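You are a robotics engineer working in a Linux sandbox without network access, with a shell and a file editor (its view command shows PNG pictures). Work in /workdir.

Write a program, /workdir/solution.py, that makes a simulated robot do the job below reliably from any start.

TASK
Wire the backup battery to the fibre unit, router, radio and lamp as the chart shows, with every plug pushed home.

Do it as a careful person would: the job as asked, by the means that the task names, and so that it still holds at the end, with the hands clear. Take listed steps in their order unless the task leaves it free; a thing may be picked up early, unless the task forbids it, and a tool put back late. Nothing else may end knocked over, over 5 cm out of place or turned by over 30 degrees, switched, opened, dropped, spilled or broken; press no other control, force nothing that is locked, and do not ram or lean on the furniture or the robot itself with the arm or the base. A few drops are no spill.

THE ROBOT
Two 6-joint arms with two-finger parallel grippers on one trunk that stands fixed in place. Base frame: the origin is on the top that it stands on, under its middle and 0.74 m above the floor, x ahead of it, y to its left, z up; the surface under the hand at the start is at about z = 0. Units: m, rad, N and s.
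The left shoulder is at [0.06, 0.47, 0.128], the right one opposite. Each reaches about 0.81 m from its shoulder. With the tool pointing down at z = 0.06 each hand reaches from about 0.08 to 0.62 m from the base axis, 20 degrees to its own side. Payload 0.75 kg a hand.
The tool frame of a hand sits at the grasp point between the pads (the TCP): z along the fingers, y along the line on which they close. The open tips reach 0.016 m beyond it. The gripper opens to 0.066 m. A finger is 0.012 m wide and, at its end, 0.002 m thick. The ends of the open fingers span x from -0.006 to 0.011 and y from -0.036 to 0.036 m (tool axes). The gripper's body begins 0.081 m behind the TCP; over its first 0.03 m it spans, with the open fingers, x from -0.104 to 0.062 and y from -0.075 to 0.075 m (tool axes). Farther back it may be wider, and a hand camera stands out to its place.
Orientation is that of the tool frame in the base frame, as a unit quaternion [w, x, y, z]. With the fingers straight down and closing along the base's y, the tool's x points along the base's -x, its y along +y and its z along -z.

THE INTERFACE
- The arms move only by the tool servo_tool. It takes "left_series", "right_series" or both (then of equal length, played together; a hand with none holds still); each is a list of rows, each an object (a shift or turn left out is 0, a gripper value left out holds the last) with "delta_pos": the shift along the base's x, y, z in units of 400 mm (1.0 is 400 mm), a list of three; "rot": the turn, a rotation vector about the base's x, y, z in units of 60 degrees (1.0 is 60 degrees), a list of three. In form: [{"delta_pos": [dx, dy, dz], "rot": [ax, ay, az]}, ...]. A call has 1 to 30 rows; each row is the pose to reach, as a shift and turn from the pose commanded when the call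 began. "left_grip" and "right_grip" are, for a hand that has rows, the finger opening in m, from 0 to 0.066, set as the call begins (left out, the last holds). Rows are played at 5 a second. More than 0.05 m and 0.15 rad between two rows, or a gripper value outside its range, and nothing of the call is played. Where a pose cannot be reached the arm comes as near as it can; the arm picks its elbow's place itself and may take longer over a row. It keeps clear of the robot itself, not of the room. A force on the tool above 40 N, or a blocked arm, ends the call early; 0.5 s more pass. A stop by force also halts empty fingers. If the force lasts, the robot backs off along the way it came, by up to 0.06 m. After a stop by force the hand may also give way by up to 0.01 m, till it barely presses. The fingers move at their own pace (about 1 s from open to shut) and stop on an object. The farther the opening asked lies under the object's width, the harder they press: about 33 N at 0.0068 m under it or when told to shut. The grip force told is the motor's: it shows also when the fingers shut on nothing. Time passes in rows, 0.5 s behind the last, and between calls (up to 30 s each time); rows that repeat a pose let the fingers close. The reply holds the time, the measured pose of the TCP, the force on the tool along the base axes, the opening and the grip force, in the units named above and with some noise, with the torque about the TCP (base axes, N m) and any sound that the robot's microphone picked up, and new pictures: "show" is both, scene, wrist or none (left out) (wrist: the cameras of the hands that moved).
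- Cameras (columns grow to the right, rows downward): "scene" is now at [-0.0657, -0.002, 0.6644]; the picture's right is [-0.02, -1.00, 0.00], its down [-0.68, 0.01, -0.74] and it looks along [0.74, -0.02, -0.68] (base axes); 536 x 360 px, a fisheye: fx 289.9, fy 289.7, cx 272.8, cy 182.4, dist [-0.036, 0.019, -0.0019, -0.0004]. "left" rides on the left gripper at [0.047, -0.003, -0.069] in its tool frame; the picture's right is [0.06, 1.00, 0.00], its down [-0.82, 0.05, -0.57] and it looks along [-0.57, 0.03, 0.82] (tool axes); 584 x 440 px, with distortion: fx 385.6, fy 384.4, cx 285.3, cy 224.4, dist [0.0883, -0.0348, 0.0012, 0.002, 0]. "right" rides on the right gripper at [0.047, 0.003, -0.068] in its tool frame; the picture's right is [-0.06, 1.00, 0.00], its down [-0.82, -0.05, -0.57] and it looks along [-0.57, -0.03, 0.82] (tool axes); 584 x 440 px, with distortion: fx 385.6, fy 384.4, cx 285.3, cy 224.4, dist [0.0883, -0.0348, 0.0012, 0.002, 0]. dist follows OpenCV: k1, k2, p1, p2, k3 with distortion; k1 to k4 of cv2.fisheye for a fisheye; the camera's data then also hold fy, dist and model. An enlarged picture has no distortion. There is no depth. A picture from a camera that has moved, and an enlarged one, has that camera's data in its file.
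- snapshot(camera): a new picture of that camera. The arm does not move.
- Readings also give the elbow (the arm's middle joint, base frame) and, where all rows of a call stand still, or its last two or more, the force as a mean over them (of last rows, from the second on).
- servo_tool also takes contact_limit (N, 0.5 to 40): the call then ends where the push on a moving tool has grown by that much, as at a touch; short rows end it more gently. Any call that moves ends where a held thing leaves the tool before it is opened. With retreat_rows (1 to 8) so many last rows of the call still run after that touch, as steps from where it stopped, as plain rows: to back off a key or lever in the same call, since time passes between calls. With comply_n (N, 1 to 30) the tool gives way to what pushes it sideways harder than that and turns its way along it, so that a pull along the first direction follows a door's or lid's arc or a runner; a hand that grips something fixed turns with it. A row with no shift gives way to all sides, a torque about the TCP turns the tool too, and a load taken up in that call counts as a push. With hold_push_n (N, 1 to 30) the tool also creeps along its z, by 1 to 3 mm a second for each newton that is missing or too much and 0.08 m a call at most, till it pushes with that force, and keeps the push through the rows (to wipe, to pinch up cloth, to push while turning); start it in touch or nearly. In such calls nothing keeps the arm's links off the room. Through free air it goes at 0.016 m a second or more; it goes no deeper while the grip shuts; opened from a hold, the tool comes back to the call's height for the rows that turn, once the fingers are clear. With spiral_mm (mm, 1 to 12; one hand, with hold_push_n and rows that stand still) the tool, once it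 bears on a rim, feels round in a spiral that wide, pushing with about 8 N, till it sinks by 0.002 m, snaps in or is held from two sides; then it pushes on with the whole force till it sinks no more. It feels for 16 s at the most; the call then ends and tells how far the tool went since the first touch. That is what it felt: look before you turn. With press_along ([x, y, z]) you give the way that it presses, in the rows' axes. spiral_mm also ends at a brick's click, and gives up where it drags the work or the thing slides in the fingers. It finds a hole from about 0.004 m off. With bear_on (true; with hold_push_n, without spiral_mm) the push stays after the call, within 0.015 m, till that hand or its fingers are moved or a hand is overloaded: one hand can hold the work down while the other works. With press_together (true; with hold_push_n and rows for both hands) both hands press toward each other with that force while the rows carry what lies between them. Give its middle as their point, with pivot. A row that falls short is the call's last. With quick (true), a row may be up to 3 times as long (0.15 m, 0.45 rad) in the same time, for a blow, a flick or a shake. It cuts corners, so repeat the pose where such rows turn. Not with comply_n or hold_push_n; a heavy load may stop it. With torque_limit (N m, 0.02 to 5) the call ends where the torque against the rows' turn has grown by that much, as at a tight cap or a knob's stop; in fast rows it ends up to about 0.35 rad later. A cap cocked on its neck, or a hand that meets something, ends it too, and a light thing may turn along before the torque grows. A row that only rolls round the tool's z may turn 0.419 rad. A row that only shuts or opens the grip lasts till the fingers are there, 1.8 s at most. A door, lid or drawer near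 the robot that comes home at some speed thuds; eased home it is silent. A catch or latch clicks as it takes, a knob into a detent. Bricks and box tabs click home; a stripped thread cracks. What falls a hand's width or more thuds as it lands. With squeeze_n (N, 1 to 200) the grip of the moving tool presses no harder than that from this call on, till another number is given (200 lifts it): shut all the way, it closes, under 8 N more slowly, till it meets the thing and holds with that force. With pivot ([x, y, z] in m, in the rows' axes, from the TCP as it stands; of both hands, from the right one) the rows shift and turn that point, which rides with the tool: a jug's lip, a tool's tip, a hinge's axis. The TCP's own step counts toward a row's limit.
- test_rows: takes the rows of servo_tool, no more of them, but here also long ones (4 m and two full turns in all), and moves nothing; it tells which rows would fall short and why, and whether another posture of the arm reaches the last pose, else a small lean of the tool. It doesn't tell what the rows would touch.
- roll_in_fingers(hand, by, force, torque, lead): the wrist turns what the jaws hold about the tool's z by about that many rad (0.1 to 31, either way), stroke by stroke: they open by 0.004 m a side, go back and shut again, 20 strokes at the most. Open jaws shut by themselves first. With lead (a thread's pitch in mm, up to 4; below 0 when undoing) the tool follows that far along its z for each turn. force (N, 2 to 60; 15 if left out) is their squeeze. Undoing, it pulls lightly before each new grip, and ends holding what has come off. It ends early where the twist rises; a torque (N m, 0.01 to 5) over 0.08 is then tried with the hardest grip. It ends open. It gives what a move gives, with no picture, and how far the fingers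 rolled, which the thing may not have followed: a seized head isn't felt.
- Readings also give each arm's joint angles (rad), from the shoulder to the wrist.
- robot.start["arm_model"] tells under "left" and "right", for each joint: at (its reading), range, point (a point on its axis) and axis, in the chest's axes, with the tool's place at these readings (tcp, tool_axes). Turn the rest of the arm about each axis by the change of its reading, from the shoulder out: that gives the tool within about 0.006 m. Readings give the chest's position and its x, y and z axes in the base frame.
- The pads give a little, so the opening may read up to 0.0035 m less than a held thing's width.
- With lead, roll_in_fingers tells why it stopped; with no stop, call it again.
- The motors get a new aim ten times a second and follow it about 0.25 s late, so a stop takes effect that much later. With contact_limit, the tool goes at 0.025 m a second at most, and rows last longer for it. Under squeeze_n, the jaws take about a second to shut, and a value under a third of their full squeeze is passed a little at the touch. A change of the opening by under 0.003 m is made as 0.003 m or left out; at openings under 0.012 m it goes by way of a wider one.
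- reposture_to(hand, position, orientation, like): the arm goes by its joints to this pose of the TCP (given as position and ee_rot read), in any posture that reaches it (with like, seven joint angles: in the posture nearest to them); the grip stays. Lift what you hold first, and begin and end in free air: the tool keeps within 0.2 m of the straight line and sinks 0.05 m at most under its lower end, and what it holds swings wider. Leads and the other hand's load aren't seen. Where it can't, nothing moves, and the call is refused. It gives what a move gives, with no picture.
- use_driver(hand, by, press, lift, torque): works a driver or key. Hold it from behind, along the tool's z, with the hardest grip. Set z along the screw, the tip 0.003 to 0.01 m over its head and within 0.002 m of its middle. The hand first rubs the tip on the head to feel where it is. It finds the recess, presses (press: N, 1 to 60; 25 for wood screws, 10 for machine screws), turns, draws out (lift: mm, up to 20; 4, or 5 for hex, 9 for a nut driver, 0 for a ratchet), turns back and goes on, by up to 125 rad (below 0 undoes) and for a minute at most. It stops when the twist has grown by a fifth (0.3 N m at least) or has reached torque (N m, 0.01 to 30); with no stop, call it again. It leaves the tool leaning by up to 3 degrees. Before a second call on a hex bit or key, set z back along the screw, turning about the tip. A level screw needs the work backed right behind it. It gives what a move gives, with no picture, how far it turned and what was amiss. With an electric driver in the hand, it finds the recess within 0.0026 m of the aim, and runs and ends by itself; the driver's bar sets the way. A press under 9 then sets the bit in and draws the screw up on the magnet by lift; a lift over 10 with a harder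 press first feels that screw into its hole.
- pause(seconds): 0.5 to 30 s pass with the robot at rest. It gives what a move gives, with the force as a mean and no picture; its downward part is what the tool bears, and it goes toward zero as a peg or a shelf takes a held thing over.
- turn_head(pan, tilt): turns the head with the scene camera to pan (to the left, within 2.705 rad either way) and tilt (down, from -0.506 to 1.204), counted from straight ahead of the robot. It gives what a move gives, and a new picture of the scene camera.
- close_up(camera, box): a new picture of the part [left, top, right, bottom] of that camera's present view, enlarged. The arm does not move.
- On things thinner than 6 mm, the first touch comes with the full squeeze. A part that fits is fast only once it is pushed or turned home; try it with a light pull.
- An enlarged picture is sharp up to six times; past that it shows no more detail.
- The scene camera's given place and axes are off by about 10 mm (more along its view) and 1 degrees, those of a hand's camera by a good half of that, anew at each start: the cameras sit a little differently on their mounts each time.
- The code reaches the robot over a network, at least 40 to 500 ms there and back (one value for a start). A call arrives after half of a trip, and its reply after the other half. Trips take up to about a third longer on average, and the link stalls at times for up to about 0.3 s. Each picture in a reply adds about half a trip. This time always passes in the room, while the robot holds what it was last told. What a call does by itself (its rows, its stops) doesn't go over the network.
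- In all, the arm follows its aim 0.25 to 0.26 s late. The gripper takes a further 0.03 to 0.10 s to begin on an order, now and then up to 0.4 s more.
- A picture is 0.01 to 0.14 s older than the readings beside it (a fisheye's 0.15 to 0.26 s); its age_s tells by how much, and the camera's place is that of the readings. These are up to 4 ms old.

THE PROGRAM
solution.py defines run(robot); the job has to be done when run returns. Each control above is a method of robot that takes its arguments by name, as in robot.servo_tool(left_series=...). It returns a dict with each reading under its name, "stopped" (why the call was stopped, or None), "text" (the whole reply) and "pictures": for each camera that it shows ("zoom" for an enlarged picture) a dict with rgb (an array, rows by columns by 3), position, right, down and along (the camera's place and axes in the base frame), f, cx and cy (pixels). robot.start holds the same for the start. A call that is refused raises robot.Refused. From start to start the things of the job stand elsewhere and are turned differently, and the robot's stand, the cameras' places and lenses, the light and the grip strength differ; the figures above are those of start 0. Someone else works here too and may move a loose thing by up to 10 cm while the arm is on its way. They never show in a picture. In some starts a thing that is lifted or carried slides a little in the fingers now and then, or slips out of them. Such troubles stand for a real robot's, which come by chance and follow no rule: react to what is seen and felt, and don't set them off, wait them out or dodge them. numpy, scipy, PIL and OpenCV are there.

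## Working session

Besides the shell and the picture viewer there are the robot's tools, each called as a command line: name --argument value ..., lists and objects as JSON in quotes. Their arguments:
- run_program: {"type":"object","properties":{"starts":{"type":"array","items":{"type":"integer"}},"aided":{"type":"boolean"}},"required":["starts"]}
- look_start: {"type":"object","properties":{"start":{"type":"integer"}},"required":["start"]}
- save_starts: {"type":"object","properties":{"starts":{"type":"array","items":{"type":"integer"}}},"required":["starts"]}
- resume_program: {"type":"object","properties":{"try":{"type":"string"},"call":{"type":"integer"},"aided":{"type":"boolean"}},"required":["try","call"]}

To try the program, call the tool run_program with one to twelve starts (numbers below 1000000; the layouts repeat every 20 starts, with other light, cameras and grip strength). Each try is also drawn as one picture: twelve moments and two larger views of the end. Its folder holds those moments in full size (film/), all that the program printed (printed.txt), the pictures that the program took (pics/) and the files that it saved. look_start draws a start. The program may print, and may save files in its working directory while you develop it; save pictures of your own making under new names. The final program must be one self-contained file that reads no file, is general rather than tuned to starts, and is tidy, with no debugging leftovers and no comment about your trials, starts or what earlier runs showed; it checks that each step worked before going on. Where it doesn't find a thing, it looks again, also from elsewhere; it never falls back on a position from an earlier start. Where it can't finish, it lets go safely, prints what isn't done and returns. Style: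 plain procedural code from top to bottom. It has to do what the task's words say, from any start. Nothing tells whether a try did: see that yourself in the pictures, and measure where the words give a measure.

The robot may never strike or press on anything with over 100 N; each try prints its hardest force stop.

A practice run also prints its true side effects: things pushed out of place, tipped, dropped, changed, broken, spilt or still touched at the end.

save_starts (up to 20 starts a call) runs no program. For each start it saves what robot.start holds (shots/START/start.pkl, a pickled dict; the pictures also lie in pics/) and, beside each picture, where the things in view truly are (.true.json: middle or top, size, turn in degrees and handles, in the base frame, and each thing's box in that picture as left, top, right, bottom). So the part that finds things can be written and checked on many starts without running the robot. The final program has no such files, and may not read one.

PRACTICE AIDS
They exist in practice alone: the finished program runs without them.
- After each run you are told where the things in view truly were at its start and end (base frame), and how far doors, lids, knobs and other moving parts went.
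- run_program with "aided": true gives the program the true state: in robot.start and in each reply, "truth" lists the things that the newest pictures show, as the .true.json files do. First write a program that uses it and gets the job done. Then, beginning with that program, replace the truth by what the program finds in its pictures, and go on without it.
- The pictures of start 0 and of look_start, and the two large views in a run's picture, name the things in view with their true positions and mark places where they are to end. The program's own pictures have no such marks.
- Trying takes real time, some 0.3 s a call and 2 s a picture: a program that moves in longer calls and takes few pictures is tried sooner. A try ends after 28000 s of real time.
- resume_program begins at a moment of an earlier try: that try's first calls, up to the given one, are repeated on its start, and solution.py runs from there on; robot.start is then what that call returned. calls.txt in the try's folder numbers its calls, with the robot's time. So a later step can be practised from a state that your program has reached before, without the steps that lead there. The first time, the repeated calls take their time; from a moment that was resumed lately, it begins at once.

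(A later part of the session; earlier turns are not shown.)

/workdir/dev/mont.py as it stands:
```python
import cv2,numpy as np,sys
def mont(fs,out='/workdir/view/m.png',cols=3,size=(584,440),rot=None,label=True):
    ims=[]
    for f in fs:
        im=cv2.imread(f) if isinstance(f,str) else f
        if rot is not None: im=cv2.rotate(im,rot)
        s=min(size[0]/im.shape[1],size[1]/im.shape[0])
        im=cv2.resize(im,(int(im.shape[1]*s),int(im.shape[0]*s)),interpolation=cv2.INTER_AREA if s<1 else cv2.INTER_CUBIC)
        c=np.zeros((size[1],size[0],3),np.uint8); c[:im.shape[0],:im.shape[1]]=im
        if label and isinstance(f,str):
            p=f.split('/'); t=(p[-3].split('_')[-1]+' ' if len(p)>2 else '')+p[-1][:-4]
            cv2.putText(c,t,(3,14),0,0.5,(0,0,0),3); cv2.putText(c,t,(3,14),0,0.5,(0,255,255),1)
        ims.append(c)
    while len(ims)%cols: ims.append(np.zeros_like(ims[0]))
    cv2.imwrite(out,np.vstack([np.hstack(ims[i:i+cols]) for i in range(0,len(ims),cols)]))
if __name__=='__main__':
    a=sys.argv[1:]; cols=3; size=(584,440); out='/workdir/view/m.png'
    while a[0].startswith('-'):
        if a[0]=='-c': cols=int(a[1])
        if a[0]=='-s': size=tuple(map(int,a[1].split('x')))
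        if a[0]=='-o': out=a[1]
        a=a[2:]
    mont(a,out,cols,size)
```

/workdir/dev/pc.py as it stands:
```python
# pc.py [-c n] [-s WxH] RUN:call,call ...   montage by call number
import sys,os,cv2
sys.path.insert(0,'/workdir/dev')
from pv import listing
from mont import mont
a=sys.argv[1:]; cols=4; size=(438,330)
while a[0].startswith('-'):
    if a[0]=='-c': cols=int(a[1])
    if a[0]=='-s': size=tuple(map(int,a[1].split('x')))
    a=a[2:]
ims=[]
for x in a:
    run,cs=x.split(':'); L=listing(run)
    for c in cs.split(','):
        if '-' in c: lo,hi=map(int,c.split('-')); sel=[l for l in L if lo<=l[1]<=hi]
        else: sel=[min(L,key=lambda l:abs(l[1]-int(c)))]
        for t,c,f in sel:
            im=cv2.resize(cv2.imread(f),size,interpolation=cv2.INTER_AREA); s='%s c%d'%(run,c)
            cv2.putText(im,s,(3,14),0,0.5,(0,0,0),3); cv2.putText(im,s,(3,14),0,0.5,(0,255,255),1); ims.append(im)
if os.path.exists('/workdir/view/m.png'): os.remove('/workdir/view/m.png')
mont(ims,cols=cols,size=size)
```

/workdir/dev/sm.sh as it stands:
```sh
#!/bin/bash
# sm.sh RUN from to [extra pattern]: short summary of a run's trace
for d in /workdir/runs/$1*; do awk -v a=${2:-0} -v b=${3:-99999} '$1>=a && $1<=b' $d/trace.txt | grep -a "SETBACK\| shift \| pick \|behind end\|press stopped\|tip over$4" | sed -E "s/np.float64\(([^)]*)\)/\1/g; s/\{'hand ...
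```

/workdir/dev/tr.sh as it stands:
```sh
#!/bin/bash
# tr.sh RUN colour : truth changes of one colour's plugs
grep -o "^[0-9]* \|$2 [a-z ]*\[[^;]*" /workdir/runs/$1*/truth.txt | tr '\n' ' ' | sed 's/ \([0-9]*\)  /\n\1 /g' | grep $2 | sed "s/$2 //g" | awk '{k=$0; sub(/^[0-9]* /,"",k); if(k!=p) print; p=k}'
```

run_program --starts '[120,121,122,123,124,125,126,127,128,129]' --aided true

```text
start 120: the program ran to its end; ended at 1038 s after 721 calls; force stops 0; side effects: none; picture: runs/058_start120/film.png
truly, at the start (base frame, m): yellow lead middle [0.447, -0.094, 0.003]; yellow round plug middle [0.478, 0.148, 0.006], turned 7.0 degrees; yellow round plug middle [0.386, -0.333, 0.006], turned 170.0 degrees; blue lead middle [0.4, -0.004, 0.004]; blue round plug middle [0.407, 0.242, 0.006], turned 3.0 degrees; blue round plug middle [0.424, -0.248, 0.006], turned -162.0 degrees; white lead middle [0.516, -0.017, 0.003]; white flat plug middle [0.485, -0.26, 0.005], turned 173.0 degrees; white small flat plug middle [0.548, 0.226, 0.005], turned -7.0 degrees; orange lead middle [0.457, 0.096, 0.003]; orange flat plug middle [0.377, -0.128, 0.005], turned 148.0 degrees; orange round plug middle [0.499, 0.335, 0.006], turned -14.0 degrees
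truly, at the end (base frame, m): yellow lead middle [0.429, -0.208, 0.018]; yellow round plug middle [0.33, -0.096, 0.042], turned 88.0 degrees; yellow round plug middle [0.329, -0.37, 0.042], turned 90.0 degrees; blue lead middle [0.453, -0.133, 0.018]; blue round plug middle [0.329, -0.045, 0.042], turned 90.0 degrees; blue round plug middle [0.329, -0.225, 0.042], turned 89.0 degrees; white lead middle [0.452, 0.096, 0.019]; white flat plug middle [0.33, 0.005, 0.042], turned 90.0 degrees; white small flat plug middle [0.331, 0.181, 0.042], turned 92.0 degrees; orange lead middle [0.429, 0.165, 0.018]; orange flat plug middle [0.33, 0.055, 0.042], turned 88.0 degrees; orange round plug middle [0.329, 0.325, 0.042], turned 90.0 degrees
Setback: the orange plug cannot be taken this way
All eight plugs are home.

start 121: the program ran to its end; ended at 1075 s after 742 calls; force stops 1, the hardest at 40 N; side effects: none; picture: runs/058_start121/film.png
truly, at the start (base frame, m): yellow lead middle [0.362, 0.115, 0.003]; yellow round plug middle [0.373, 0.361, 0.006], turned -2.0 degrees; yellow round plug middle [0.352, -0.13, 0.006], turned 178.0 degrees; blue lead middle [0.425, 0.135, 0.003]; blue round plug middle [0.458, 0.378, 0.006], turned -8.0 degrees; blue round plug middle [0.391, -0.109, 0.006], turned 172.0 degrees; white lead middle [0.482, 0.179, 0.003]; white flat plug middle [0.423, -0.055, 0.005], turned 164.0 degrees; white small flat plug middle [0.516, 0.419, 0.005], turned -9.0 degrees; orange lead middle [0.442, -0.065, 0.004]; orange flat plug middle [0.477, -0.303, 0.005], turned -179.0 degrees; orange round plug middle [0.367, 0.168, 0.006], turned 20.0 degrees
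truly, at the end (base frame, m): yellow lead middle [0.434, -0.165, 0.017]; blue lead middle [0.45, -0.064, 0.022]; white lead middle [0.452, 0.133, 0.02]; white flat plug middle [0.33, 0.055, 0.042], turned 90.0 degrees; orange lead middle [0.441, 0.231, 0.021]; orange round plug middle [0.329, 0.375, 0.042], turned 90.0 degrees
Setback: the blue plug cannot be taken this way
All eight plugs are home.

start 122: the program ran to its end; ended at 1551 s after 1032 calls; force stops 4, the hardest at 40 N; side effects: none; picture: runs/058_start122/film.png
truly, at the start (base frame, m): yellow lead middle [0.389, -0.006, 0.003]; yellow round plug middle [0.445, 0.232, 0.006], turned -14.0 degrees; yellow round plug middle [0.351, -0.249, 0.006], turned 171.0 degrees; blue lead middle [0.4, 0.02, 0.004]; blue round plug middle [0.356, 0.257, 0.006], turned 7.0 degrees; blue round plug middle [0.385, -0.208, 0.006], turned 152.0 degrees; white lead middle [0.56, -0.055, 0.003]; white flat plug middle [0.547, -0.301, 0.005], turned 177.0 degrees; white small flat plug middle [0.573, 0.189, 0.005], turned -3.0 degrees; orange lead middle [0.471, -0.139, 0.003]; orange flat plug middle [0.496, -0.379, 0.005], turned 180.0 degrees; orange round plug middle [0.478, 0.097, 0.006], turned -14.0 degrees
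truly, at the end (base frame, m): yellow lead middle [0.437, -0.269, 0.018]; yellow round plug middle [0.33, -0.145, 0.042], turned 89.0 degrees; yellow round plug middle [0.329, -0.42, 0.042], turned 90.0 degrees; blue lead middle [0.445, -0.167, 0.017]; blue round plug middle [0.329, -0.095, 0.042], turned 90.0 degrees; white lead middle [0.449, 0.029, 0.019]; white flat plug middle [0.33, -0.045, 0.042], turned 90.0 degrees; white small flat plug middle [0.331, 0.13, 0.043], turned 90.0 degrees; orange lead middle [0.431, 0.117, 0.018]; orange flat plug middle [0.33, 0.005, 0.042], turned 89.0 degrees; orange round plug middle [0.329, 0.275, 0.042], turned 90.0 degrees
Setback: the left arm stopped: stopped in row 4 (left hand): the held thing left the tool; the commanded pose is now the measured one
Setback: the orange plug cannot be taken this way
Setback: the fingers missed the collar of the orange plug
All eight plugs are home.

start 123: the program ran to its end; ended at 1092 s after 708 calls; force stops 1, the hardest at 40 N; side effects: none; picture: runs/058_start123/film.png
truly, at the start (base frame, m): yellow lead middle [0.427, -0.039, 0.003]; yellow round plug middle [0.381, 0.202, 0.006], turned 11.0 degrees; yellow round plug middle [0.477, -0.28, 0.007], turned -169.0 degrees; blue lead middle [0.526, 0.119, 0.003]; blue round plug middle [0.542, 0.364, 0.006], turned -5.0 degrees; blue round plug middle [0.504, -0.124, 0.006], turned 172.0 degrees; white lead middle [0.49, -0.087, 0.002]; white flat plug middle [0.428, -0.321, 0.005], turned 163.0 degrees; white small flat plug middle [0.576, 0.135, 0.005], turned -22.0 degrees; orange lead middle [0.448, 0.103, 0.003]; orange flat plug middle [0.468, -0.141, 0.005], turned -175.0 degrees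; orange round plug middle [0.427, 0.348, 0.006], turned 5.0 degrees
truly, at the end (base frame, m): yellow lead middle [0.44, -0.175, 0.017]; yellow round plug middle [0.329, -0.045, 0.042], turned 89.0 degrees; blue lead middle [0.452, -0.077, 0.018]; blue round plug middle [0.329, 0.005, 0.042], turned 90.0 degrees; white lead middle [0.451, 0.127, 0.019]; white small flat plug middle [0.331, 0.23, 0.042], turned 92.0 degrees; orange lead middle [0.432, 0.216, 0.018]; orange round plug middle [0.329, 0.375, 0.042], turned 90.0 degrees
Setback: the socket of the USB A is not in sight
All eight plugs are home.

start 124: the program ran to its end; ended at 2946 s after 1418 calls; force stops 1, the hardest at 40 N; side effects: none; picture: runs/058_start124/film.png
truly, at the start (base frame, m): yellow lead middle [0.344, 0.04, 0.004]; yellow round plug middle [0.351, 0.283, 0.006], turned -8.0 degrees; yellow round plug middle [0.315, -0.199, 0.006], turned 165.0 degrees; blue lead middle [0.494, 0.003, 0.003]; blue round plug middle [0.578, 0.229, 0.006], turned -31.0 degrees; blue round plug middle [0.458, -0.24, 0.006], turned 174.0 degrees; white lead middle [0.538, 0.033, 0.003]; white flat plug middle [0.523, -0.201, 0.005], turned 165.0 degrees; white small flat plug middle [0.531, 0.268, 0.005], turned -13.0 degrees; orange lead middle [0.336, 0.113, 0.003]; orange flat plug middle [0.378, -0.128, 0.006], turned -160.0 degrees; orange round plug middle [0.324, 0.356, 0.006], turned -4.0 degrees
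truly, at the end (base frame, m): yellow lead middle [0.387, -0.218, 0.02]; yellow round plug middle [0.279, -0.37, 0.042], turned 90.0 degrees; blue lead middle [0.402, -0.141, 0.018]; blue round plug middle [0.279, -0.225, 0.042], turned 89.0 degrees; white lead middle [0.437, 0.154, 0.016]; white small flat plug middle [0.439, 0.306, 0.008], turned -55.0 degrees; orange lead middle [0.37, 0.162, 0.017]; orange round plug middle [0.279, 0.325, 0.042], turned 91.0 degrees
Setback: the blue plug cannot be taken this way
Setback: the orange plug sits badly in the fingers
Setback: the white plug cannot be taken this way
Setback: the left arm stopped: stopped in row 5 (left hand): the held thing left the tool; the commanded pose is now the measured one
Setback: the fingers missed the white plug
Setback: the white plug is no longer where it was
Setback: the white plug is no longer where it was
Setback: the white plug cannot be taken this way
Setback: the white plug cannot be taken this way
Setback: the white plug is no longer where it was
Setback: the white plug cannot be taken this way
Setback: the white plug cannot be taken this way
Setback: the white plug is no longer where it was
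Setback: the white plug sits badly in the fingers
Setback: the fingers missed the white plug
Setback: the white plug is no longer where it was
Setback: the white plug sits badly in the fingers
Setback: the white plug is no longer where it was
Not done: the leads to the router, the fibre unit, the radio, the lamp

start 125: the program ran to its end; ended at 1706 s after 897 calls; force stops 4, the hardest at 40 N; side effects: none; picture: runs/058_start125/film.png
truly, at the start (base frame, m): yellow lead middle [0.406, -0.082, 0.003]; yellow round plug middle [0.427, 0.163, 0.006], turned -6.0 degrees; yellow round plug middle [0.379, -0.325, 0.006], turned 175.0 degrees; blue lead middle [0.394, -0.098, 0.003]; blue round plug middle [0.341, 0.13, 0.006], turned -3.0 degrees; blue round plug middle [0.44, -0.325, 0.006], turned 173.0 degrees; white lead middle [0.485, 0.011, 0.003]; white flat plug middle [0.498, -0.235, 0.005], turned -177.0 degrees; white small flat plug middle [0.471, 0.254, 0.005], turned 3.0 degrees; orange lead middle [0.36, 0.006, 0.003]; orange flat plug middle [0.332, -0.239, 0.005], turned 176.0 degrees; orange round plug middle [0.361, 0.251, 0.006], turned 10.0 degrees
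truly, at the end (base frame, m): yellow lead middle [0.44, -0.287, 0.017]; yellow round plug middle [0.329, -0.42, 0.042], turned 90.0 degrees; blue lead middle [0.439, -0.141, 0.018]; white lead middle [0.451, 0.029, 0.018]; orange lead middle [0.431, 0.117, 0.02]; orange round plug middle [0.329, 0.275, 0.042], turned 91.0 degrees
Setback: no loose white plug is in sight
All eight plugs are home.

start 126: the program ran to its end; ended at 1340 s after 782 calls; force stops 0; side effects: none; picture: runs/058_start126/film.png
truly, at the start (base frame, m): yellow lead middle [0.392, -0.022, 0.003]; yellow round plug middle [0.417, 0.222, 0.007], turned -1.0 degrees; yellow round plug middle [0.364, -0.267, 0.006], turned 174.0 degrees; blue lead middle [0.468, -0.048, 0.003]; blue round plug middle [0.494, 0.196, 0.006], turned -6.0 degrees; blue round plug middle [0.442, -0.293, 0.006], turned 174.0 degrees; white lead middle [0.55, 0.086, 0.003]; white flat plug middle [0.565, -0.159, 0.005], turned -176.0 degrees; white small flat plug middle [0.536, 0.33, 0.005], turned 4.0 degrees; orange lead middle [0.414, 0.138, 0.003]; orange flat plug middle [0.444, -0.105, 0.005], turned -173.0 degrees; orange round plug middle [0.384, 0.382, 0.006], turned 7.0 degrees
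truly, at the end (base frame, m): yellow lead middle [0.436, -0.168, 0.018]; yellow round plug middle [0.33, -0.046, 0.042], turned 88.0 degrees; blue lead middle [0.454, -0.088, 0.019]; blue round plug middle [0.329, 0.005, 0.042], turned 90.0 degrees; white lead middle [0.453, 0.144, 0.019]; white flat plug middle [0.33, 0.056, 0.042], turned 94.0 degrees; white small flat plug middle [0.331, 0.23, 0.042], turned 90.0 degrees; orange lead middle [0.429, 0.215, 0.018]; orange flat plug middle [0.33, 0.105, 0.042], turned 89.0 degrees; orange round plug middle [0.329, 0.375, 0.042], turned 90.0 degrees
Setback: the yellow plug is no longer where it was
Setback: the orange plug cannot be taken this way
All eight plugs are home.

start 127: the program ran to its end; ended at 1129 s after 773 calls; force stops 1, the hardest at 40 N; side effects: none; picture: runs/058_start127/film.png
truly, at the start (base frame, m): yellow lead middle [0.418, -0.036, 0.003]; yellow round plug middle [0.376, 0.206, 0.006], turned 13.0 degrees; yellow round plug middle [0.455, -0.279, 0.006], turned -171.0 degrees; blue lead middle [0.478, 0.002, 0.003]; blue round plug middle [0.387, 0.231, 0.006], turned 31.0 degrees; blue round plug middle [0.54, -0.235, 0.006], turned -166.0 degrees; white lead middle [0.562, 0.078, 0.003]; white flat plug middle [0.559, -0.167, 0.005], turned 179.0 degrees; white small flat plug middle [0.566, 0.322, 0.005], turned -1.0 degrees; orange lead middle [0.452, 0.184, 0.003]; orange flat plug middle [0.496, -0.058, 0.006], turned -169.0 degrees; orange round plug middle [0.405, 0.425, 0.006], turned 11.0 degrees
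truly, at the end (base frame, m): yellow lead middle [0.438, -0.168, 0.018]; yellow round plug middle [0.329, -0.045, 0.042], turned 90.0 degrees; yellow round plug middle [0.329, -0.32, 0.042], turned 90.0 degrees; blue lead middle [0.453, -0.082, 0.019]; blue round plug middle [0.329, 0.005, 0.042], turned 90.0 degrees; blue round plug middle [0.329, -0.175, 0.042], turned 90.0 degrees; white lead middle [0.448, 0.121, 0.018]; white small flat plug middle [0.331, 0.23, 0.043], turned 89.0 degrees; orange lead middle [0.429, 0.215, 0.017]; orange flat plug middle [0.33, 0.105, 0.042], turned 90.0 degrees; orange round plug middle [0.329, 0.375, 0.042], turned 90.0 degrees
All eight plugs are home.

start 128: the program ran to its end; ended at 1903 s after 1139 calls; force stops 2, the hardest at 40 N; side effects: none; picture: runs/058_start128/film.png
truly, at the start (base frame, m): yellow lead middle [0.359, -0.054, 0.003]; yellow round plug middle [0.369, 0.192, 0.006], turned -2.0 degrees; yellow round plug middle [0.35, -0.299, 0.006], turned 178.0 degrees; blue lead middle [0.409, -0.092, 0.003]; blue round plug middle [0.426, 0.153, 0.006], turned -4.0 degrees; blue round plug middle [0.392, -0.337, 0.006], turned 176.0 degrees; white lead middle [0.488, -0.021, 0.003]; white flat plug middle [0.534, -0.261, 0.005], turned -168.0 degrees; white small flat plug middle [0.434, 0.216, 0.005], turned 8.0 degrees; orange lead middle [0.497, 0.161, 0.003]; orange flat plug middle [0.422, -0.06, 0.005], turned 155.0 degrees; orange round plug middle [0.489, 0.401, 0.006], turned 9.0 degrees
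truly, at the end (base frame, m): yellow lead middle [0.433, -0.184, 0.019]; blue lead middle [0.454, -0.082, 0.022]; white lead middle [0.444, 0.126, 0.023]; orange lead middle [0.432, 0.225, 0.026]; orange round plug middle [0.329, 0.375, 0.042], turned 89.0 degrees
Setback: the socket of the fibre unit is not in sight
Setback: the blue plug cannot be taken this way
Setback: the yellow plug cannot be taken this way
Setback: the socket of the fibre unit is not in sight
Setback: the socket of the fibre unit is not in sight
Setback: the white plug is no longer where it was
Setback: the orange plug cannot be taken this way
Setback: the orange plug cannot be taken this way
All eight plugs are home.

start 129: the program ran to its end; ended at 1112 s after 742 calls; force stops 1, the hardest at 40 N; side effects: none; picture: runs/058_start129/film.png
truly, at the start (base frame, m): yellow lead middle [0.358, -0.08, 0.003]; yellow round plug middle [0.368, 0.166, 0.006], turned -2.0 degrees; yellow round plug middle [0.348, -0.325, 0.006], turned 178.0 degrees; blue lead middle [0.393, 0.135, 0.003]; blue round plug middle [0.433, 0.377, 0.006], turned -9.0 degrees; blue round plug middle [0.35, -0.107, 0.006], turned 168.0 degrees; white lead middle [0.463, 0.078, 0.003]; white flat plug middle [0.574, -0.139, 0.005], turned -151.0 degrees; white small flat plug middle [0.393, 0.305, 0.006], turned 13.0 degrees; orange lead middle [0.464, -0.026, 0.003]; orange flat plug middle [0.493, -0.27, 0.005], turned -174.0 degrees; orange round plug middle [0.43, 0.217, 0.006], turned 12.0 degrees
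truly, at the end (base frame, m): yellow lead middle [0.434, -0.166, 0.017]; blue lead middle [0.444, -0.05, 0.02]; white lead middle [0.454, 0.141, 0.019]; orange lead middle [0.441, 0.23, 0.02]; orange round plug middle [0.329, 0.375, 0.042], turned 90.0 degrees
Setback: the fingers missed the blue plug
Setback: the orange plug cannot be taken this way
All eight plugs are home.
```

```bash
cd /workdir; bash dev/sm.sh 058_start124 0 9999 "\|== connect\|move lead" | grep -v "press stopped" | awk '$1>300' | cut -c1-112 | head -75
```

```text
314 == connect 9 V 609.6
317 == connect fibre unit 611.5
322 shift [0.385 -0.506 0.008] -126.9 to [0.378 -0.368 0.006] 145 r f0 p0 r0
326 pick yellow round r f0 p0 r0 [0.378 -0.510 0.008] -127.6 0.000 [0 0] [0 0]
339 == connect fibre unit 661.2
347 pick yellow round r f180 p18 r0 [0.384 -0.371 0.005] 131.3 -0.005 [0 0] [0 0]
387 == connect fibre unit 741.2
398 shift [0.552 0.310 0.022] 73.2 to [0.363 0.405 0.005] -170 l f0 p0 r0
401 pick white small l f0 p0 r0 [0.537 0.308 0.003] 75.39 0.000 [0 0] [0 0]
416 == connect USB A 807.1
424 pick white flat l f180 p22 r0 [0.509 0.047 -0.005] -92.92 -0.005 [0 0] [0 0]
471 == connect USB A 895
474 == connect radio 897.6
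479 shift [0.382 0.420 0.011] 117.7 to [0.393 0.189 0.005] -145 l f0 p0 r0
483 pick white small l f0 p0 r0 [0.371 0.413 0.006] 115.7 0.000 [0 0] [0 0]
496 == connect radio 946.4
504 pick white small l f180 p26 r0 [0.396 0.204 -0.002] -145.7 -0.005 [0 1] [0 1]
544 == connect radio 1026
552 shift [0.346 0.277 0.010] 93.16 to [0.363 0.485 0.006] -170 l f0 p0 r0
555 pick orange round l f0 p0 r10 [0.333 0.275 0.004] 90.95 0.000 [0 0] [0 0]
571 == connect USB B 1081
578 pick orange flat l f180 p18 r0 [0.400 0.127 -0.002] -102.4 -0.005 [22 0] [5 0]
595 SETBACK the orange plug sits badly in the fingers
599 == connect USB B 1137
604 shift [0.366 0.054 0.003] -150.3 to [0.393 0.057 0.005] -145 l f0 p0 r0
608 pick orange flat l f0 p0 r0 [0.356 0.048 0.005] -151.3 0.008 [0 0] [0 0]
621 == connect USB B 1184
628 pick orange flat l f180 p18 r0 [0.397 0.069 -0.007] -135.5 -0.005 [0 0] [0 0]
671 == connect USB B 1262
674 == connect lamp 1264
679 shift [0.395 0.467 0.011] 127.2 to [0.378 0.336 0.006] -145 l f0 p0 r0
683 pick orange round l f0 p0 r0 [0.389 0.458 0.007] 125.2 0.000 [0 0] [0 0]
696 == connect lamp 1314
704 pick orange round l f180 p22 r0 [0.377 0.349 0.001] -134.2 -0.005 [0 0] [0 0]
747 == connect lamp 1395
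750 == connect 12 V 1397
757 == connect router 1415
760 == connect 9 V 1419
763 == connect fibre unit 1423
766 == connect USB A 1428
773 == connect radio 1446
781 shift [0.423 0.281 0.017] 147.9 to [0.378 0.188 0.005] -120 l f0 p0 r0
785 pick white small l f0 p0 r0 [0.406 0.280 0.004] 146.3 0.000 [0 0] [0 0]
798 == connect radio 1501
805 pick white small l f180 p26 r0 [0.372 0.207 0.006] -76.04 -0.005 [15 0] [14 0]
805 SETBACK the white plug cannot be taken this way
808 == connect radio 1529
810 shift [0.372 0.207 0.006] -76.04 to [0.363 0.173 0.005] -95 l f0 p0 r0
814 pick white small l f0 p0 r0 [0.388 0.199 0.011] -72.71 -0.009 [8 0] [5 0]
822 SETBACK the left arm stopped: : the held thing left the tool; the commanded pose is now the measured one
825 == connect radio 1570
832 shift [0.394 0.226 0.016] -69.78 to [0.378 0.173 0.005] -145 l f180 p0 r0
836 pick white small l f180 p0 r0 [0.379 0.225 0.008] -71.37 0.008 [0 16] [0 6]
842 SETBACK the fingers missed the white plug
845 == connect radio 1616
851 shift [0.390 0.227 0.012] -70.84 to [0.363 0.173 0.005] -120 l f180 p0 r0
855 pick white small l f180 p0 r0 [0.377 0.225 0.005] -72.45 -0.009 [0 3] [0 3]
868 == connect radio 1669
876 SETBACK the white plug is no longer where it was
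879 == connect radio 1695
885 shift [0.382 0.175 0.011] -63.33 to [0.393 0.158 0.005] -95 l f0 p0 r0
890 pick white small l f0 p0 r0 [0.370 0.172 0.006] -64.75 -0.005 [0 0] [0 0]
903 == connect radio 1750
912 SETBACK the white plug is no longer where it was
915 == connect radio 1784
921 shift [0.408 0.179 0.013] -46.34 to [0.378 0.173 0.005] -145 l f180 p0 r0
925 pick white small l f180 p0 r0 [0.394 0.178 0.006] -47.86 -0.005 [51 0] [10 0]
938 == connect radio 1841
945 pick white small l f180 p26 r0 [0.374 0.185 0.007] -67.66 -0.005 [54 4] [19 4]
945 SETBACK the white plug cannot be taken this way
969 == connect USB B 1906
972 == connect lamp 1912
975 == connect 12 V 1916
982 == connect router 1934
985 == connect 9 V 1938
```

```bash
cd /workdir; bash dev/tr.sh 058_start124 white | sed -E 's/ flat \[[^]]*\] y-?[0-9]+ t[0-9]+ h[0-9]+ small flat/ /' | awk '{k=$0; sub(/^[0-9]* /,"",k); if(k!=p) print; p=k}' | awk '$1>330 && $1<620' | cut -c1-70 | paste - - | head -40
```

```text
407  [0.534, 0.298, 0.005] y-13 t90 h11	408  [0.535, 0.301, 0.042] y-13 t90 h11
409  [0.472, 0.587, 0.117] y-13 t91 h11	410  [0.471, 0.587, 0.057] y-12 t91 h12
411  [0.474, 0.424, 0.049] y102 t90 h12	412  [0.367, 0.403, 0.024] y103 t90 h12
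413  [0.367, 0.403, 0.009] y104 t90 h12	414  [0.366, 0.404, 0.005] y100 t90 h11
430  [0.366, 0.404, 0.005] y99 t90 h11	431  [0.365, 0.404, 0.005] y98 t90 h11
433  [0.369, 0.406, 0.005] y38 t90 h11	434  [0.371, 0.402, 0.005] y30 t90 h11
439  [0.371, 0.402, 0.005] y29 t90 h11	444  [0.371, 0.401, 0.005] y29 t90 h11
450  [0.372, 0.401, 0.005] y29 t90 h11	460  [0.372, 0.401, 0.005] y28 t90 h11
489  [0.373, 0.401, 0.006] y28 t90 h11	490  [0.375, 0.401, 0.045] y28 t89 h11
491  [0.52, 0.276, 0.054] y126 t92 h12	492  [0.397, 0.191, 0.021] y127 t92 h12
493  [0.396, 0.191, 0.006] y127 t92 h13	494  [0.397, 0.193, 0.007] y127 t90 h14
510  [0.396, 0.194, 0.006] y127 t88 h12	511  [0.396, 0.193, 0.045] y127 t88 h12
512  [0.396, 0.193, 0.045] y127 t88 h11	513  [0.331, 0.179, 0.042] y90 t89 h12
516  [0.324, 0.179, 0.045] y90 t88 h11	518  [0.317, 0.181, 0.045] y90 t86 h13
519  [0.317, 0.181, 0.045] y90 t86 h12	521  [0.308, 0.18, 0.044] y90 t87 h12
523  [0.3, 0.18, 0.043] y90 t87 h13	525  [0.295, 0.18, 0.044] y90 t87 h13
527  [0.293, 0.179, 0.044] y90 t87 h12	529  [0.288, 0.181, 0.043] y90 t87 h13
532  [0.286, 0.181, 0.043] y90 t87 h13	535  [0.281, 0.18, 0.043] y90 t87 h12
538  [0.281, 0.18, 0.043] y90 t87 h13	563  [0.281, 0.18, 0.043] y90 t87 h12
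583  [0.281, 0.179, 0.042] y88 t90 h10	585  [0.281, 0.18, 0.042] y91 t90 h10
587  [0.283, 0.17, 0.043] y60 t89 h13	588  [0.284, 0.171, 0.041] y63 t94 h15
591  [0.283, 0.17, 0.041] y61 t93 h13	593  [0.283, 0.17, 0.04] y61 t95 h15
596  [0.314, 0.148, 0.006] y90 t90 h12	597  [0.316, 0.153, 0.005] y112 t90 h11
615  [0.315, 0.154, 0.007] y111 t90 h13	616  [0.533, 0.271, 0.01] y55 t90 h20
617  [0.485, 0.25, 0.006] y40 t89 h11	619  [0.485, 0.249, 0.006] y41 t89 h11
```

```bash
cd /workdir; awk '$1>=571 && $1<=599' runs/058_start124/trace.txt | cut -c1-170; python3 dev/pc.py -c 3 -s 440x330 058_start124:577,578,580,586,588,594,603,622,626
```

```text
571 1081 == connect USB B 1081
574 1091 look left 0.085 [[0.4167 0.1225 1.485]]
575 1091 recognise orange flat 1.536 0.9912 lead 0.7144 [0.4173 0.1245 0.011] bearing -100.1 tilt [-4.036 4.49] 0.006 0
578 1097 recognise orange flat 1.433 0.8323 lead 1.433 [0.4002 0.1276 -0.002] bearing -102.4 tilt [-6.869 0.1066] 0.006 0
578 1097 pick orange flat {'hand': 'left', 'facing': 180, 'pitch': 18, 'roll': 0, 'lean': 0, 'cost': np.float64(31.177767203455947)} [0.4002 0.1276 -0.002] -102.4 -0.005 
580 1101 recognise orange flat 1.436 0.8148 lead 1.436 [0.3981 0.1224 -0.001] bearing -102.7 tilt [-6.389 1.003] 0.006 0
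583 1108  down [-0.2999 -0.3264 -1.965] 0.013
586 1112 held 0.9933 [-8.055 0.4925 15.81] [-30.74 1.574 19.42] [-1.33 9.054 -2.602] 0.016
589 1120 held 0.9383 [-8.16 0.5365 15.93] [-30.89 1.813 19.21] [-1.836 8.256 -3.059] 0.016
590 1120  hole 0.8552
590 1120  sight 0.9896 miss [-28.54 -4.414 -5.297] gap 47.96 [-0.7973 -2.751 -0.6049] at [271.2 57.56 34.27] [3.885 -6.391 -1.765] F [0.1 -0.5 3.4]
592 1123  hole 0.8599
592 1123  sight 0.9704 miss [-24.27 -0.285 -3.393] gap 39.58 [-1.407 -1.852 -1.155] at [271.2 57.18 34.78] [3.722 -6.173 -1.642] F [0.4 -0.5 1.8]
594 1126  hole 0.8616
594 1126  sight 0.9545 miss [-17.4 0.132 0.091] gap 26.24 [0.1339 0.1228 -0.1275] at [271.5 57.25 35.41] [3.686 -5.807 -1.739] F [8 -14.2 -1.8]
595 1126 held 0.8215 [-9.354 0.064 15.44] [-32.31 0.1913 16.87] [0.048 3.582 -0.3184] 0.016
595 1126 SETBACK the orange plug sits badly in the fingers
599 1137 == connect USB B 1137
```

View /workdir/view/m.png

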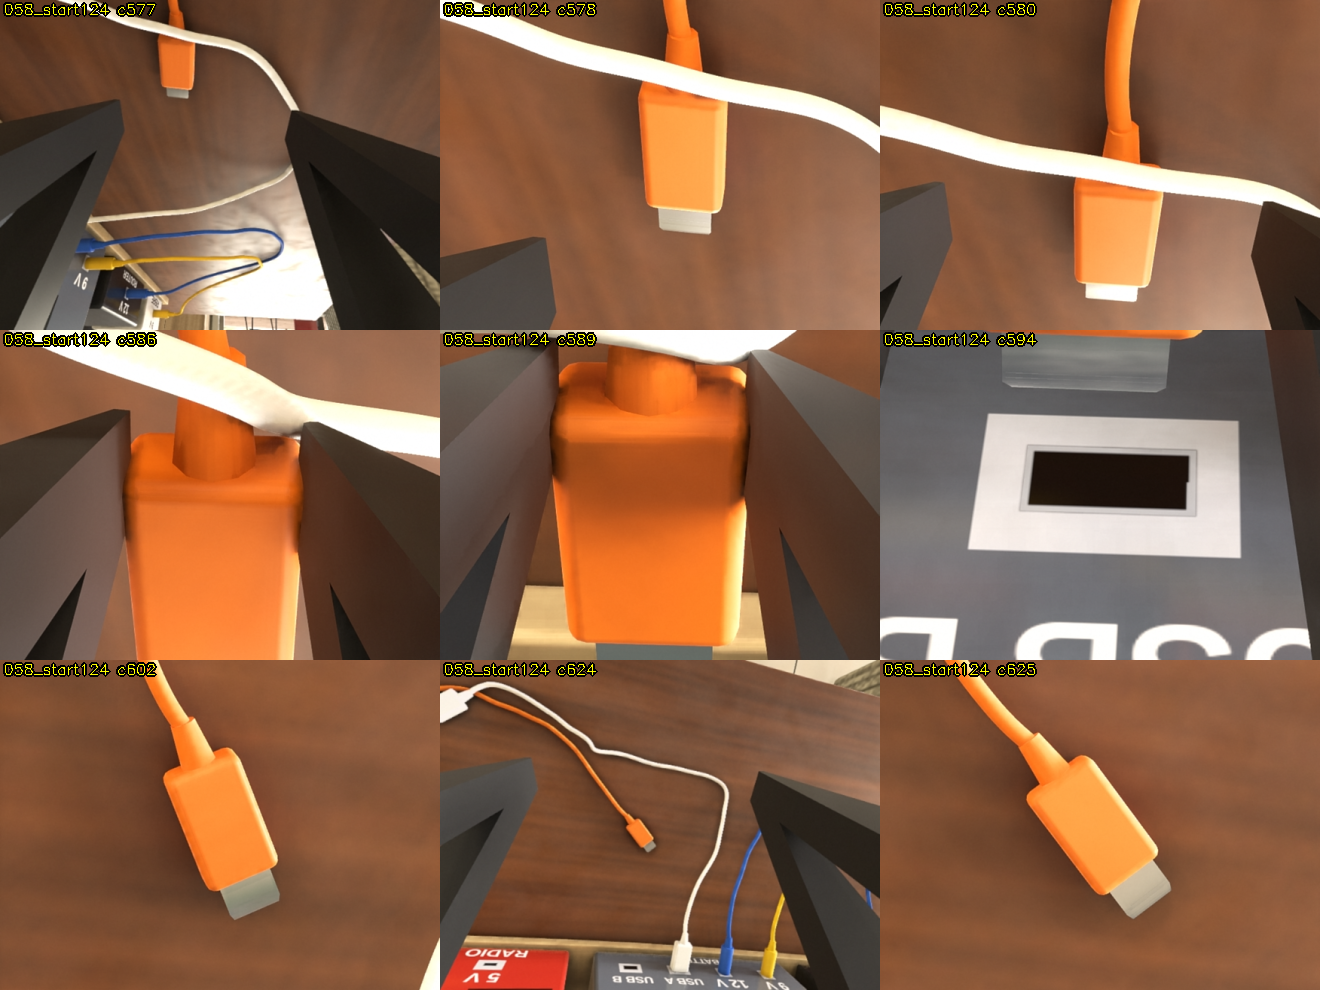

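```bash
cd /workdir; awk '$1>=868 && $1<=915' runs/058_start124/trace.txt | cut -c1-150 | grep -v "pick\|trail\|down"; bash dev/tr.sh 058_start124 white | sed -E 's/ flat \[[^]]*\] y-?[0-9]+ t[0-9]+ h[0-9]+ small flat/ /' | awk '{k=$0; sub(/^[0-9]* /,"",k); if(k!=p) print; p=k}' | awk '$1>785 && $1<940' | cut -c1-70 | paste - - | head -30; python3 dev/pc.py -c 3 -s 440x330 058_start124:779,800,804,871,874,875,906,910,911
```

```text
868 1669 == connect radio 1669
870 1673 look left 0.1732 [[0.3827 0.1752 1.556]]
871 1673 recognise white small 1.432 0.9898 lead 0.3321 [0.3822 0.1762 0.011] bearing -63.45 tilt [-1.585 22.28] 0.006 0
875 1683 recognise white small 0.7656 0.9027 lead 0.7656 [0.3567 0.174 -0.002] bearing -66.29 tilt [-3.694 20.8] 0.014 -14
876 1683 recognise white small 0.7287 0.901 lead 0.7287 [0.3571 0.1738 -0.001] bearing -66.29 tilt [-3.775 20.64] 0.014 -14
876 1683 SETBACK the white plug is no longer where it was
879 1695 == connect radio 1695
882 1702 look left 0.1762 [[0.3827 0.1742 1.577]]
883 1702 recognise white small 1.413 0.9913 lead 0.2583 [0.3823 0.1758 0.011] bearing -63.33 tilt [-1.168 21.36] 0.006 0
885 1707 shift [0.3823 0.1758 0.011] -63.33 to [0.3937 0.1582 0.005] -95 {'hand': 'left', 'facing': 0, 'pitch': 0, 'roll': 0}
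890 1720 recognise white small 1.418 0.9305 lead 1.418 [0.3709 0.1723 0.006] bearing -64.75 tilt [-0.1077 22.29] 0.006 0
892 1724 recognise white small 1.39 0.8885 lead 1.39 [0.3674 0.1694 0.006] bearing -65.44 tilt [-1.035 22.9] 0.006 0
903 1750 == connect radio 1750
906 1761 look left 0.1582 [[0.4107 0.1772 1.556]]
907 1761 recognise white small 1.446 0.9442 lead 0.4445 [0.4083 0.1793 0.011] bearing -46.21 tilt [-3.474 28.09] 0.006 0
911 1772 recognise white small 0.741 0.8776 lead 0.741 [0.387 0.174 0.005] bearing -49.12 tilt [-2.848 21.22] 0.014 -14
912 1772 recognise white small 0.7486 0.5437 lead 0.7486 [0.3853 0.1822 0.024] bearing -32.77 tilt [51.33 -0.7242] 0.014 -14
912 1772 SETBACK the white plug is no longer where it was
915 1784 == connect radio 1784
791  [0.405, 0.272, 0.006] y58 t90 h12	792  [0.405, 0.272, 0.042] y58 t90 h13
793  [0.455, 0.319, 0.056] y152 t91 h11	794  [0.378, 0.19, 0.023] y153 t91 h12
795  [0.379, 0.191, 0.009] y153 t91 h12	796  [0.379, 0.197, 0.009] y-159 t93 h18
797  [0.378, 0.198, 0.009] y-159 t93 h18	820  [0.379, 0.198, 0.008] y-159 t92 h17
821  [0.38, 0.199, 0.047] y-159 t93 h18	822  [0.375, 0.218, 0.01] y-155 t99 h22
841  [0.374, 0.218, 0.008] y-157 t90 h17	842  [0.374, 0.218, 0.005] y-160 t90 h11
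843  [0.371, 0.217, 0.007] y-161 t90 h13	844  [0.371, 0.219, 0.007] y-160 t90 h14
860  [0.369, 0.22, 0.007] y-163 t90 h14	861  [0.371, 0.222, 0.006] y-161 t88 h12
862  [0.372, 0.22, 0.045] y-161 t89 h11	863  [0.434, 0.295, 0.055] y152 t94 h15
864  [0.359, 0.165, 0.024] y153 t94 h13	865  [0.359, 0.164, 0.011] y153 t94 h13
866  [0.359, 0.167, 0.008] y-167 t90 h16	867  [0.362, 0.168, 0.008] y-153 t90 h16
896  [0.364, 0.169, 0.007] y-152 t90 h15	897  [0.364, 0.168, 0.047] y-152 t91 h15
898  [0.406, 0.303, 0.058] y179 t94 h18	899  [0.393, 0.154, 0.024] y179 t93 h18
900  [0.392, 0.155, 0.011] y179 t93 h17	901  [0.392, 0.159, 0.008] y-143 t90 h16
902  [0.388, 0.172, 0.008] y-136 t90 h16	931  [0.388, 0.172, 0.008] y-135 t90 h16
932  [0.39, 0.174, 0.043] y-136 t90 h15	933  [0.497, 0.257, 0.053] y130 t96 h22
934  [0.373, 0.169, 0.023] y131 t96 h22	935  [0.373, 0.169, 0.01] y131 t96 h22
936  [0.371, 0.17, 0.01] y-179 t93 h22	937  [0.378, 0.178, 0.007] y-154 t90 h15
```

View /workdir/view/m.png

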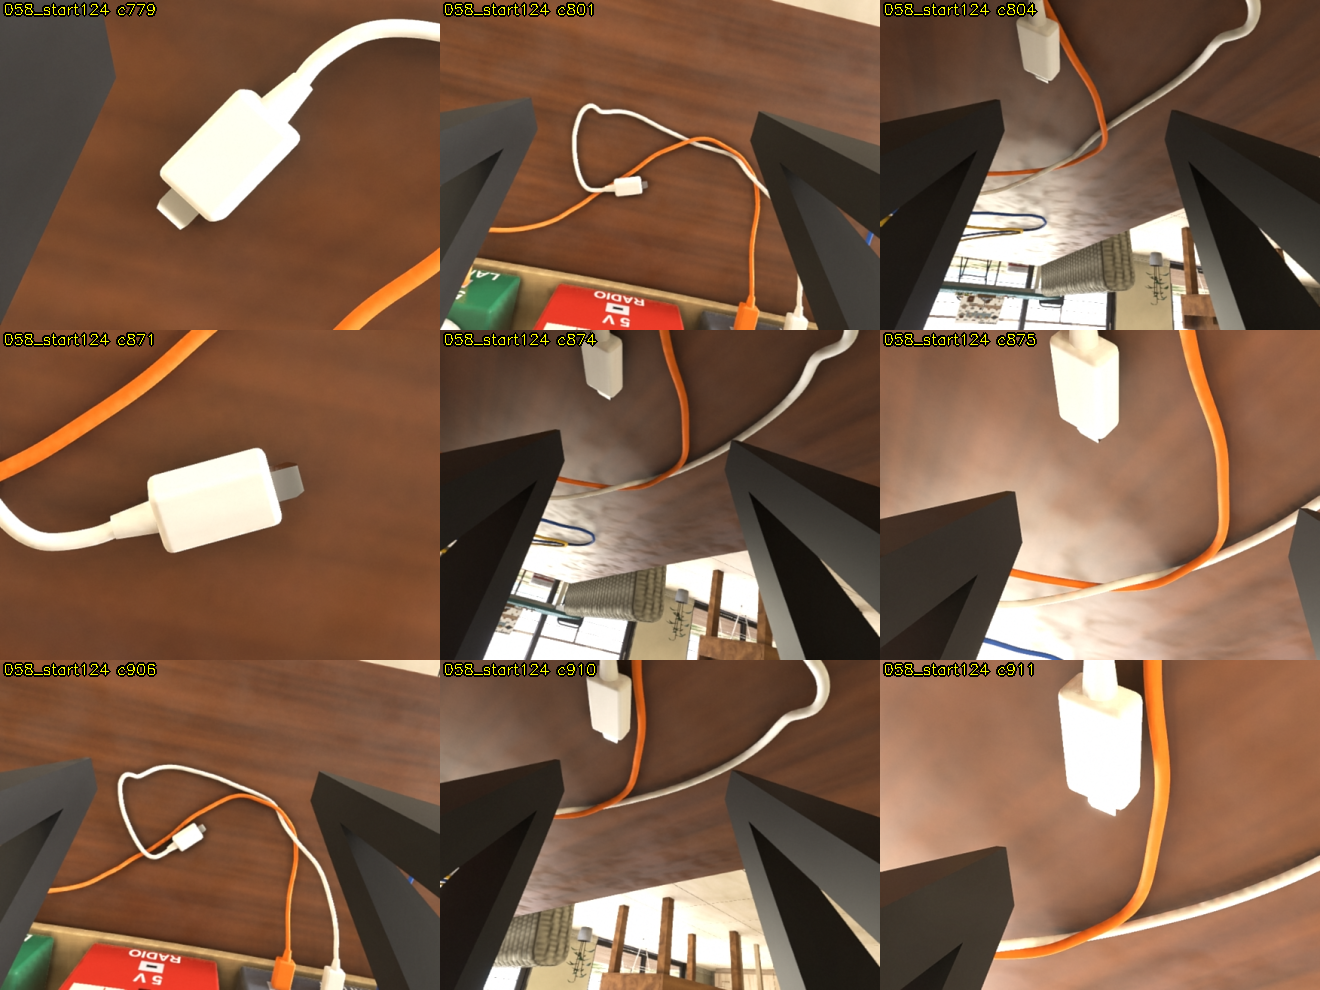

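```bash
cd /workdir; grep -a -B7 "is not in sight" runs/058_start128/trace.txt | cut -c1-165 | grep -v "hole\|^--" | head -24; echo; grep -a -B7 "is not in sight" runs/058_start123/trace.txt | cut -c1-165 | grep -v "hole"; echo; bash dev/sm.sh 058_start125 380 600 "\|== connect\|move lead\|recognise" | grep -a -B12 -A6 "no loose" | cut -c1-120
```

```text
30 63 socket 9 V 0.9938 [0.3203 -0.045 0.042] [-0.007 -1.905 2.565]
32 66 socket router 0.9844 [0.3205 -0.1777 0.042] [-0.5173 -1.782 3.244]
34 69 socket fibre unit 0.2557 [0.3177 -0.3246 0.040] [0.1945 -2.219 1.873]
36 71 socket fibre unit 0.2557 [0.3204 -0.3246 0.043] [-0.077 0.2616 1.709]
36 71 SETBACK the socket of the fibre unit is not in sight
509 836 held 0.9676 [-3.71 0.028 13.89] [-25.57 -0.3443 21.94] [0.092 20.22 0.9193] 0.011
510 836  sight 0.7899 miss [-31.45 1.046 -5.319] gap 47.96 [-0.7006 6.173 -0.6509] at [314.6 -323.6 39.02] [-0.7968 -1.611 3.458] F [2.7 0.9 2.9]
512 838  sight 0.8939 miss [-25.79 0.1433 -0.8386] gap 37.11 [-0.294 -0.569 -0.3429] at [314.5 -323.8 38.64] [-0.5457 -2.682 3.33] F [-8.4 -3.3 0.4]
514 840  sight 0.2617 miss [-14.73 0.4675 -0.8575] gap 25.53 [3.54 0.2913 -0.002] at [320.8 -323.2 42.59] [3.158 -2.633 3.134] F [11.6 4.7 -2.5]
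514 840 SETBACK the socket of the fibre unit is not in sight
553 916  down [0.013 0.2157 0.547] 0.018
556 920 held 0.9847 [-0.8769 0.043 12.63] [-22.92 -0.2991 20.17] [0.1386 18.87 0.8342] 0.011
559 929 held 0.9188 [-0.8277 0.057 12.65] [-22.84 -0.4468 20.26] [0.2034 19.07 1.228] 0.011
560 929  sight 0.9581 miss [-31.84 -0.1869 -3.044] gap 47.73 [-0.6729 -0.3162 -0.5775] at [315.5 -324 38.97] [-0.6456 -2.448 3.08] F [1.7 0.3 4.2]
562 931  sight 0.2697 miss [-21.75 0.042 -1.959] gap 34.68 [2.868 0.2451 -0.2709] at [321.1 -323.1 42.29] [3.057 -1.825 3.35] F [9 3.8 -4]
562 931 SETBACK the socket of the fibre unit is not in sight

429 677  sight 0.9443 miss [4.299 0.056 0.037] gap 4.59 [0.044 0.2334 0.5475] at [316.7 59.16 53.36] [-0.6323 3.792 4.446] F [19.6 -11.2 -4]
429 677 drive 8 [0.2115 -0.3552] True slid -0.001
431 680 held 0.9694 [1.728 -0.1056 12.92] [-20.14 0.036 20.05] [1.522 18.07 -0.6014] 0.016
432 680  sight 0.936 miss [7.537 0.1084 1.031] gap 0.2111 [-0.1116 0.073 0.7648] at [316.6 59.6 52.04] [-0.6247 3.792 4.451] F [22.9 -10.7 -3.2]
432 680 drive 11 [0.4655 -0.4919] True slid 0.021
434 682 held 0.9708 [1.749 -0.099 12.91] [-20.12 -0.011 20.05] [1.569 18.07 -0.4735] 0.016
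435 682  sight 0.1536 miss [10.98 -0.4022 0.701] gap -2.85 [0.1301 0.2785 0.2383] at [317.8 59.62 51.95] [-0.6247 3.792 4.451] F [31.3 -17.2 -4.2]
435 682 SETBACK the socket of the USB A is not in sight
```

```bash
cd /workdir; cat src/p6_board.py | sed -n '1,131p' | grep -n "def \|share" ; sed -n '/^def fit_socket/,/^def find_sockets/p' src/p6_board.py; sed -n '/^def socket_parts/,/^def /p' src/p3_fit.py;  grep -a "SETBACK\|== connect\|recognise" runs/058_start125/trace.txt | grep -a -B9 -A6 "no loose" | cut -c1-130; python3 dev/pc.py -c 3 -s 440x330 058_start128:34,36,510,512,514,562 058_start123:429,432,435
```

```text
13:def match_ports(view, face):
28:def find_board(job):
38:        trace('board', score, place, fit.share, fit.place)
39:        if score > 0.2 and fit.share > 0.84:
45:def tool_for(place, axes, held):
51:def plug_before(socket, gap):
56:def find_hole(view, socket, reach):
68:def fit_socket(view, socket, reach, covers):
75:    fit.share *= score > 0.4
79:def look_at_socket(job, socket, reach):
91:def find_sockets(job):
100:            trace('socket', name, fit.share, fit.place, np.degrees(turn_vector(fit.axes @ INWARDS)))
101:            if fit.share > 0.6:
119:def calibrate_cameras(job):
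def fit_socket(view, socket, reach, covers):
    """Find a socket whose hole is in full view."""
    score, place = find_hole(view, socket, reach)
    parts = socket_parts(socket.kind)
    _, place = slide_shape(view, parts, place, socket.axes, 0.0015, 40, np.linspace(-reach, reach, 13), covers)
    fit = fit_shape(view, parts, place, socket.axes, [reach / 3] * 3 + [0.06] * 3, 10, covers, (6, 4, 3, 2, 2))
    trace(' hole', score)
    fit.share *= score > 0.4
    return fit


def look_at_socket(job, socket, reach):
    """Stand the empty hand in front of a socket, as it will hold the plug; gives the hand and the socket's fit."""
    hand = 'left' if socket.place[1] > 0.03 else 'right'
    axes = hand_axes(10 * SIDE[hand], 12)
    place = socket.place + [0.06, 0, 0.03]
    travel(job, hand, place, axes, grip=0.045, heights=(0.07, 0.1, 0.14, 0.18))
    view = close_up(job, hand, placed(box((-0.03, 0), *[(-0.016 - reach, 0.016 + reach)] * 2), socket.place, socket.axes))
    if view is None:
        raise Setback('the socket of the %s is out of view' % socket.name)
    return hand, fit_socket(view, socket, reach, [placed(corners, *view.tool) for corners in fingers(opening(job, hand))])


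def find_sockets(job):
def socket_parts(kind):
    """The hole and the plate round it; the socket's x points into it."""
    sizes = KINDS[kind]
    return [(section(-0.0004, sizes.hole, sizes.hole[1] / 2 if kind == 'round' else 0.0, 8), HOLE_MIX),
            (section(0, sizes.plate, 0.0), ANY_MIX)]


def calibrate_camera(job, hand, view):
758 1403 == connect USB B 1403
761 1405 == connect lamp 1405
764 1409 == connect 12 V 1409
771 1427 == connect router 1427
774 1431 == connect 9 V 1431
777 1435 == connect fibre unit 1435
780 1439 == connect USB A 1439
783 1444 == connect radio 1444
801 1488 recognise white flat 0.5149 0.4444 lead 0.2098 [0.3473 -0.055 -0.014] bearing -3.017 tilt [-0.4549 69.77] 0.014 -14
833 1582 SETBACK no loose white plug is in sight
854 1622 == connect USB B 1622
857 1628 == connect lamp 1628
860 1632 == connect 12 V 1632
867 1649 == connect router 1649
870 1654 == connect 9 V 1654
873 1657 == connect fibre unit 1657
```

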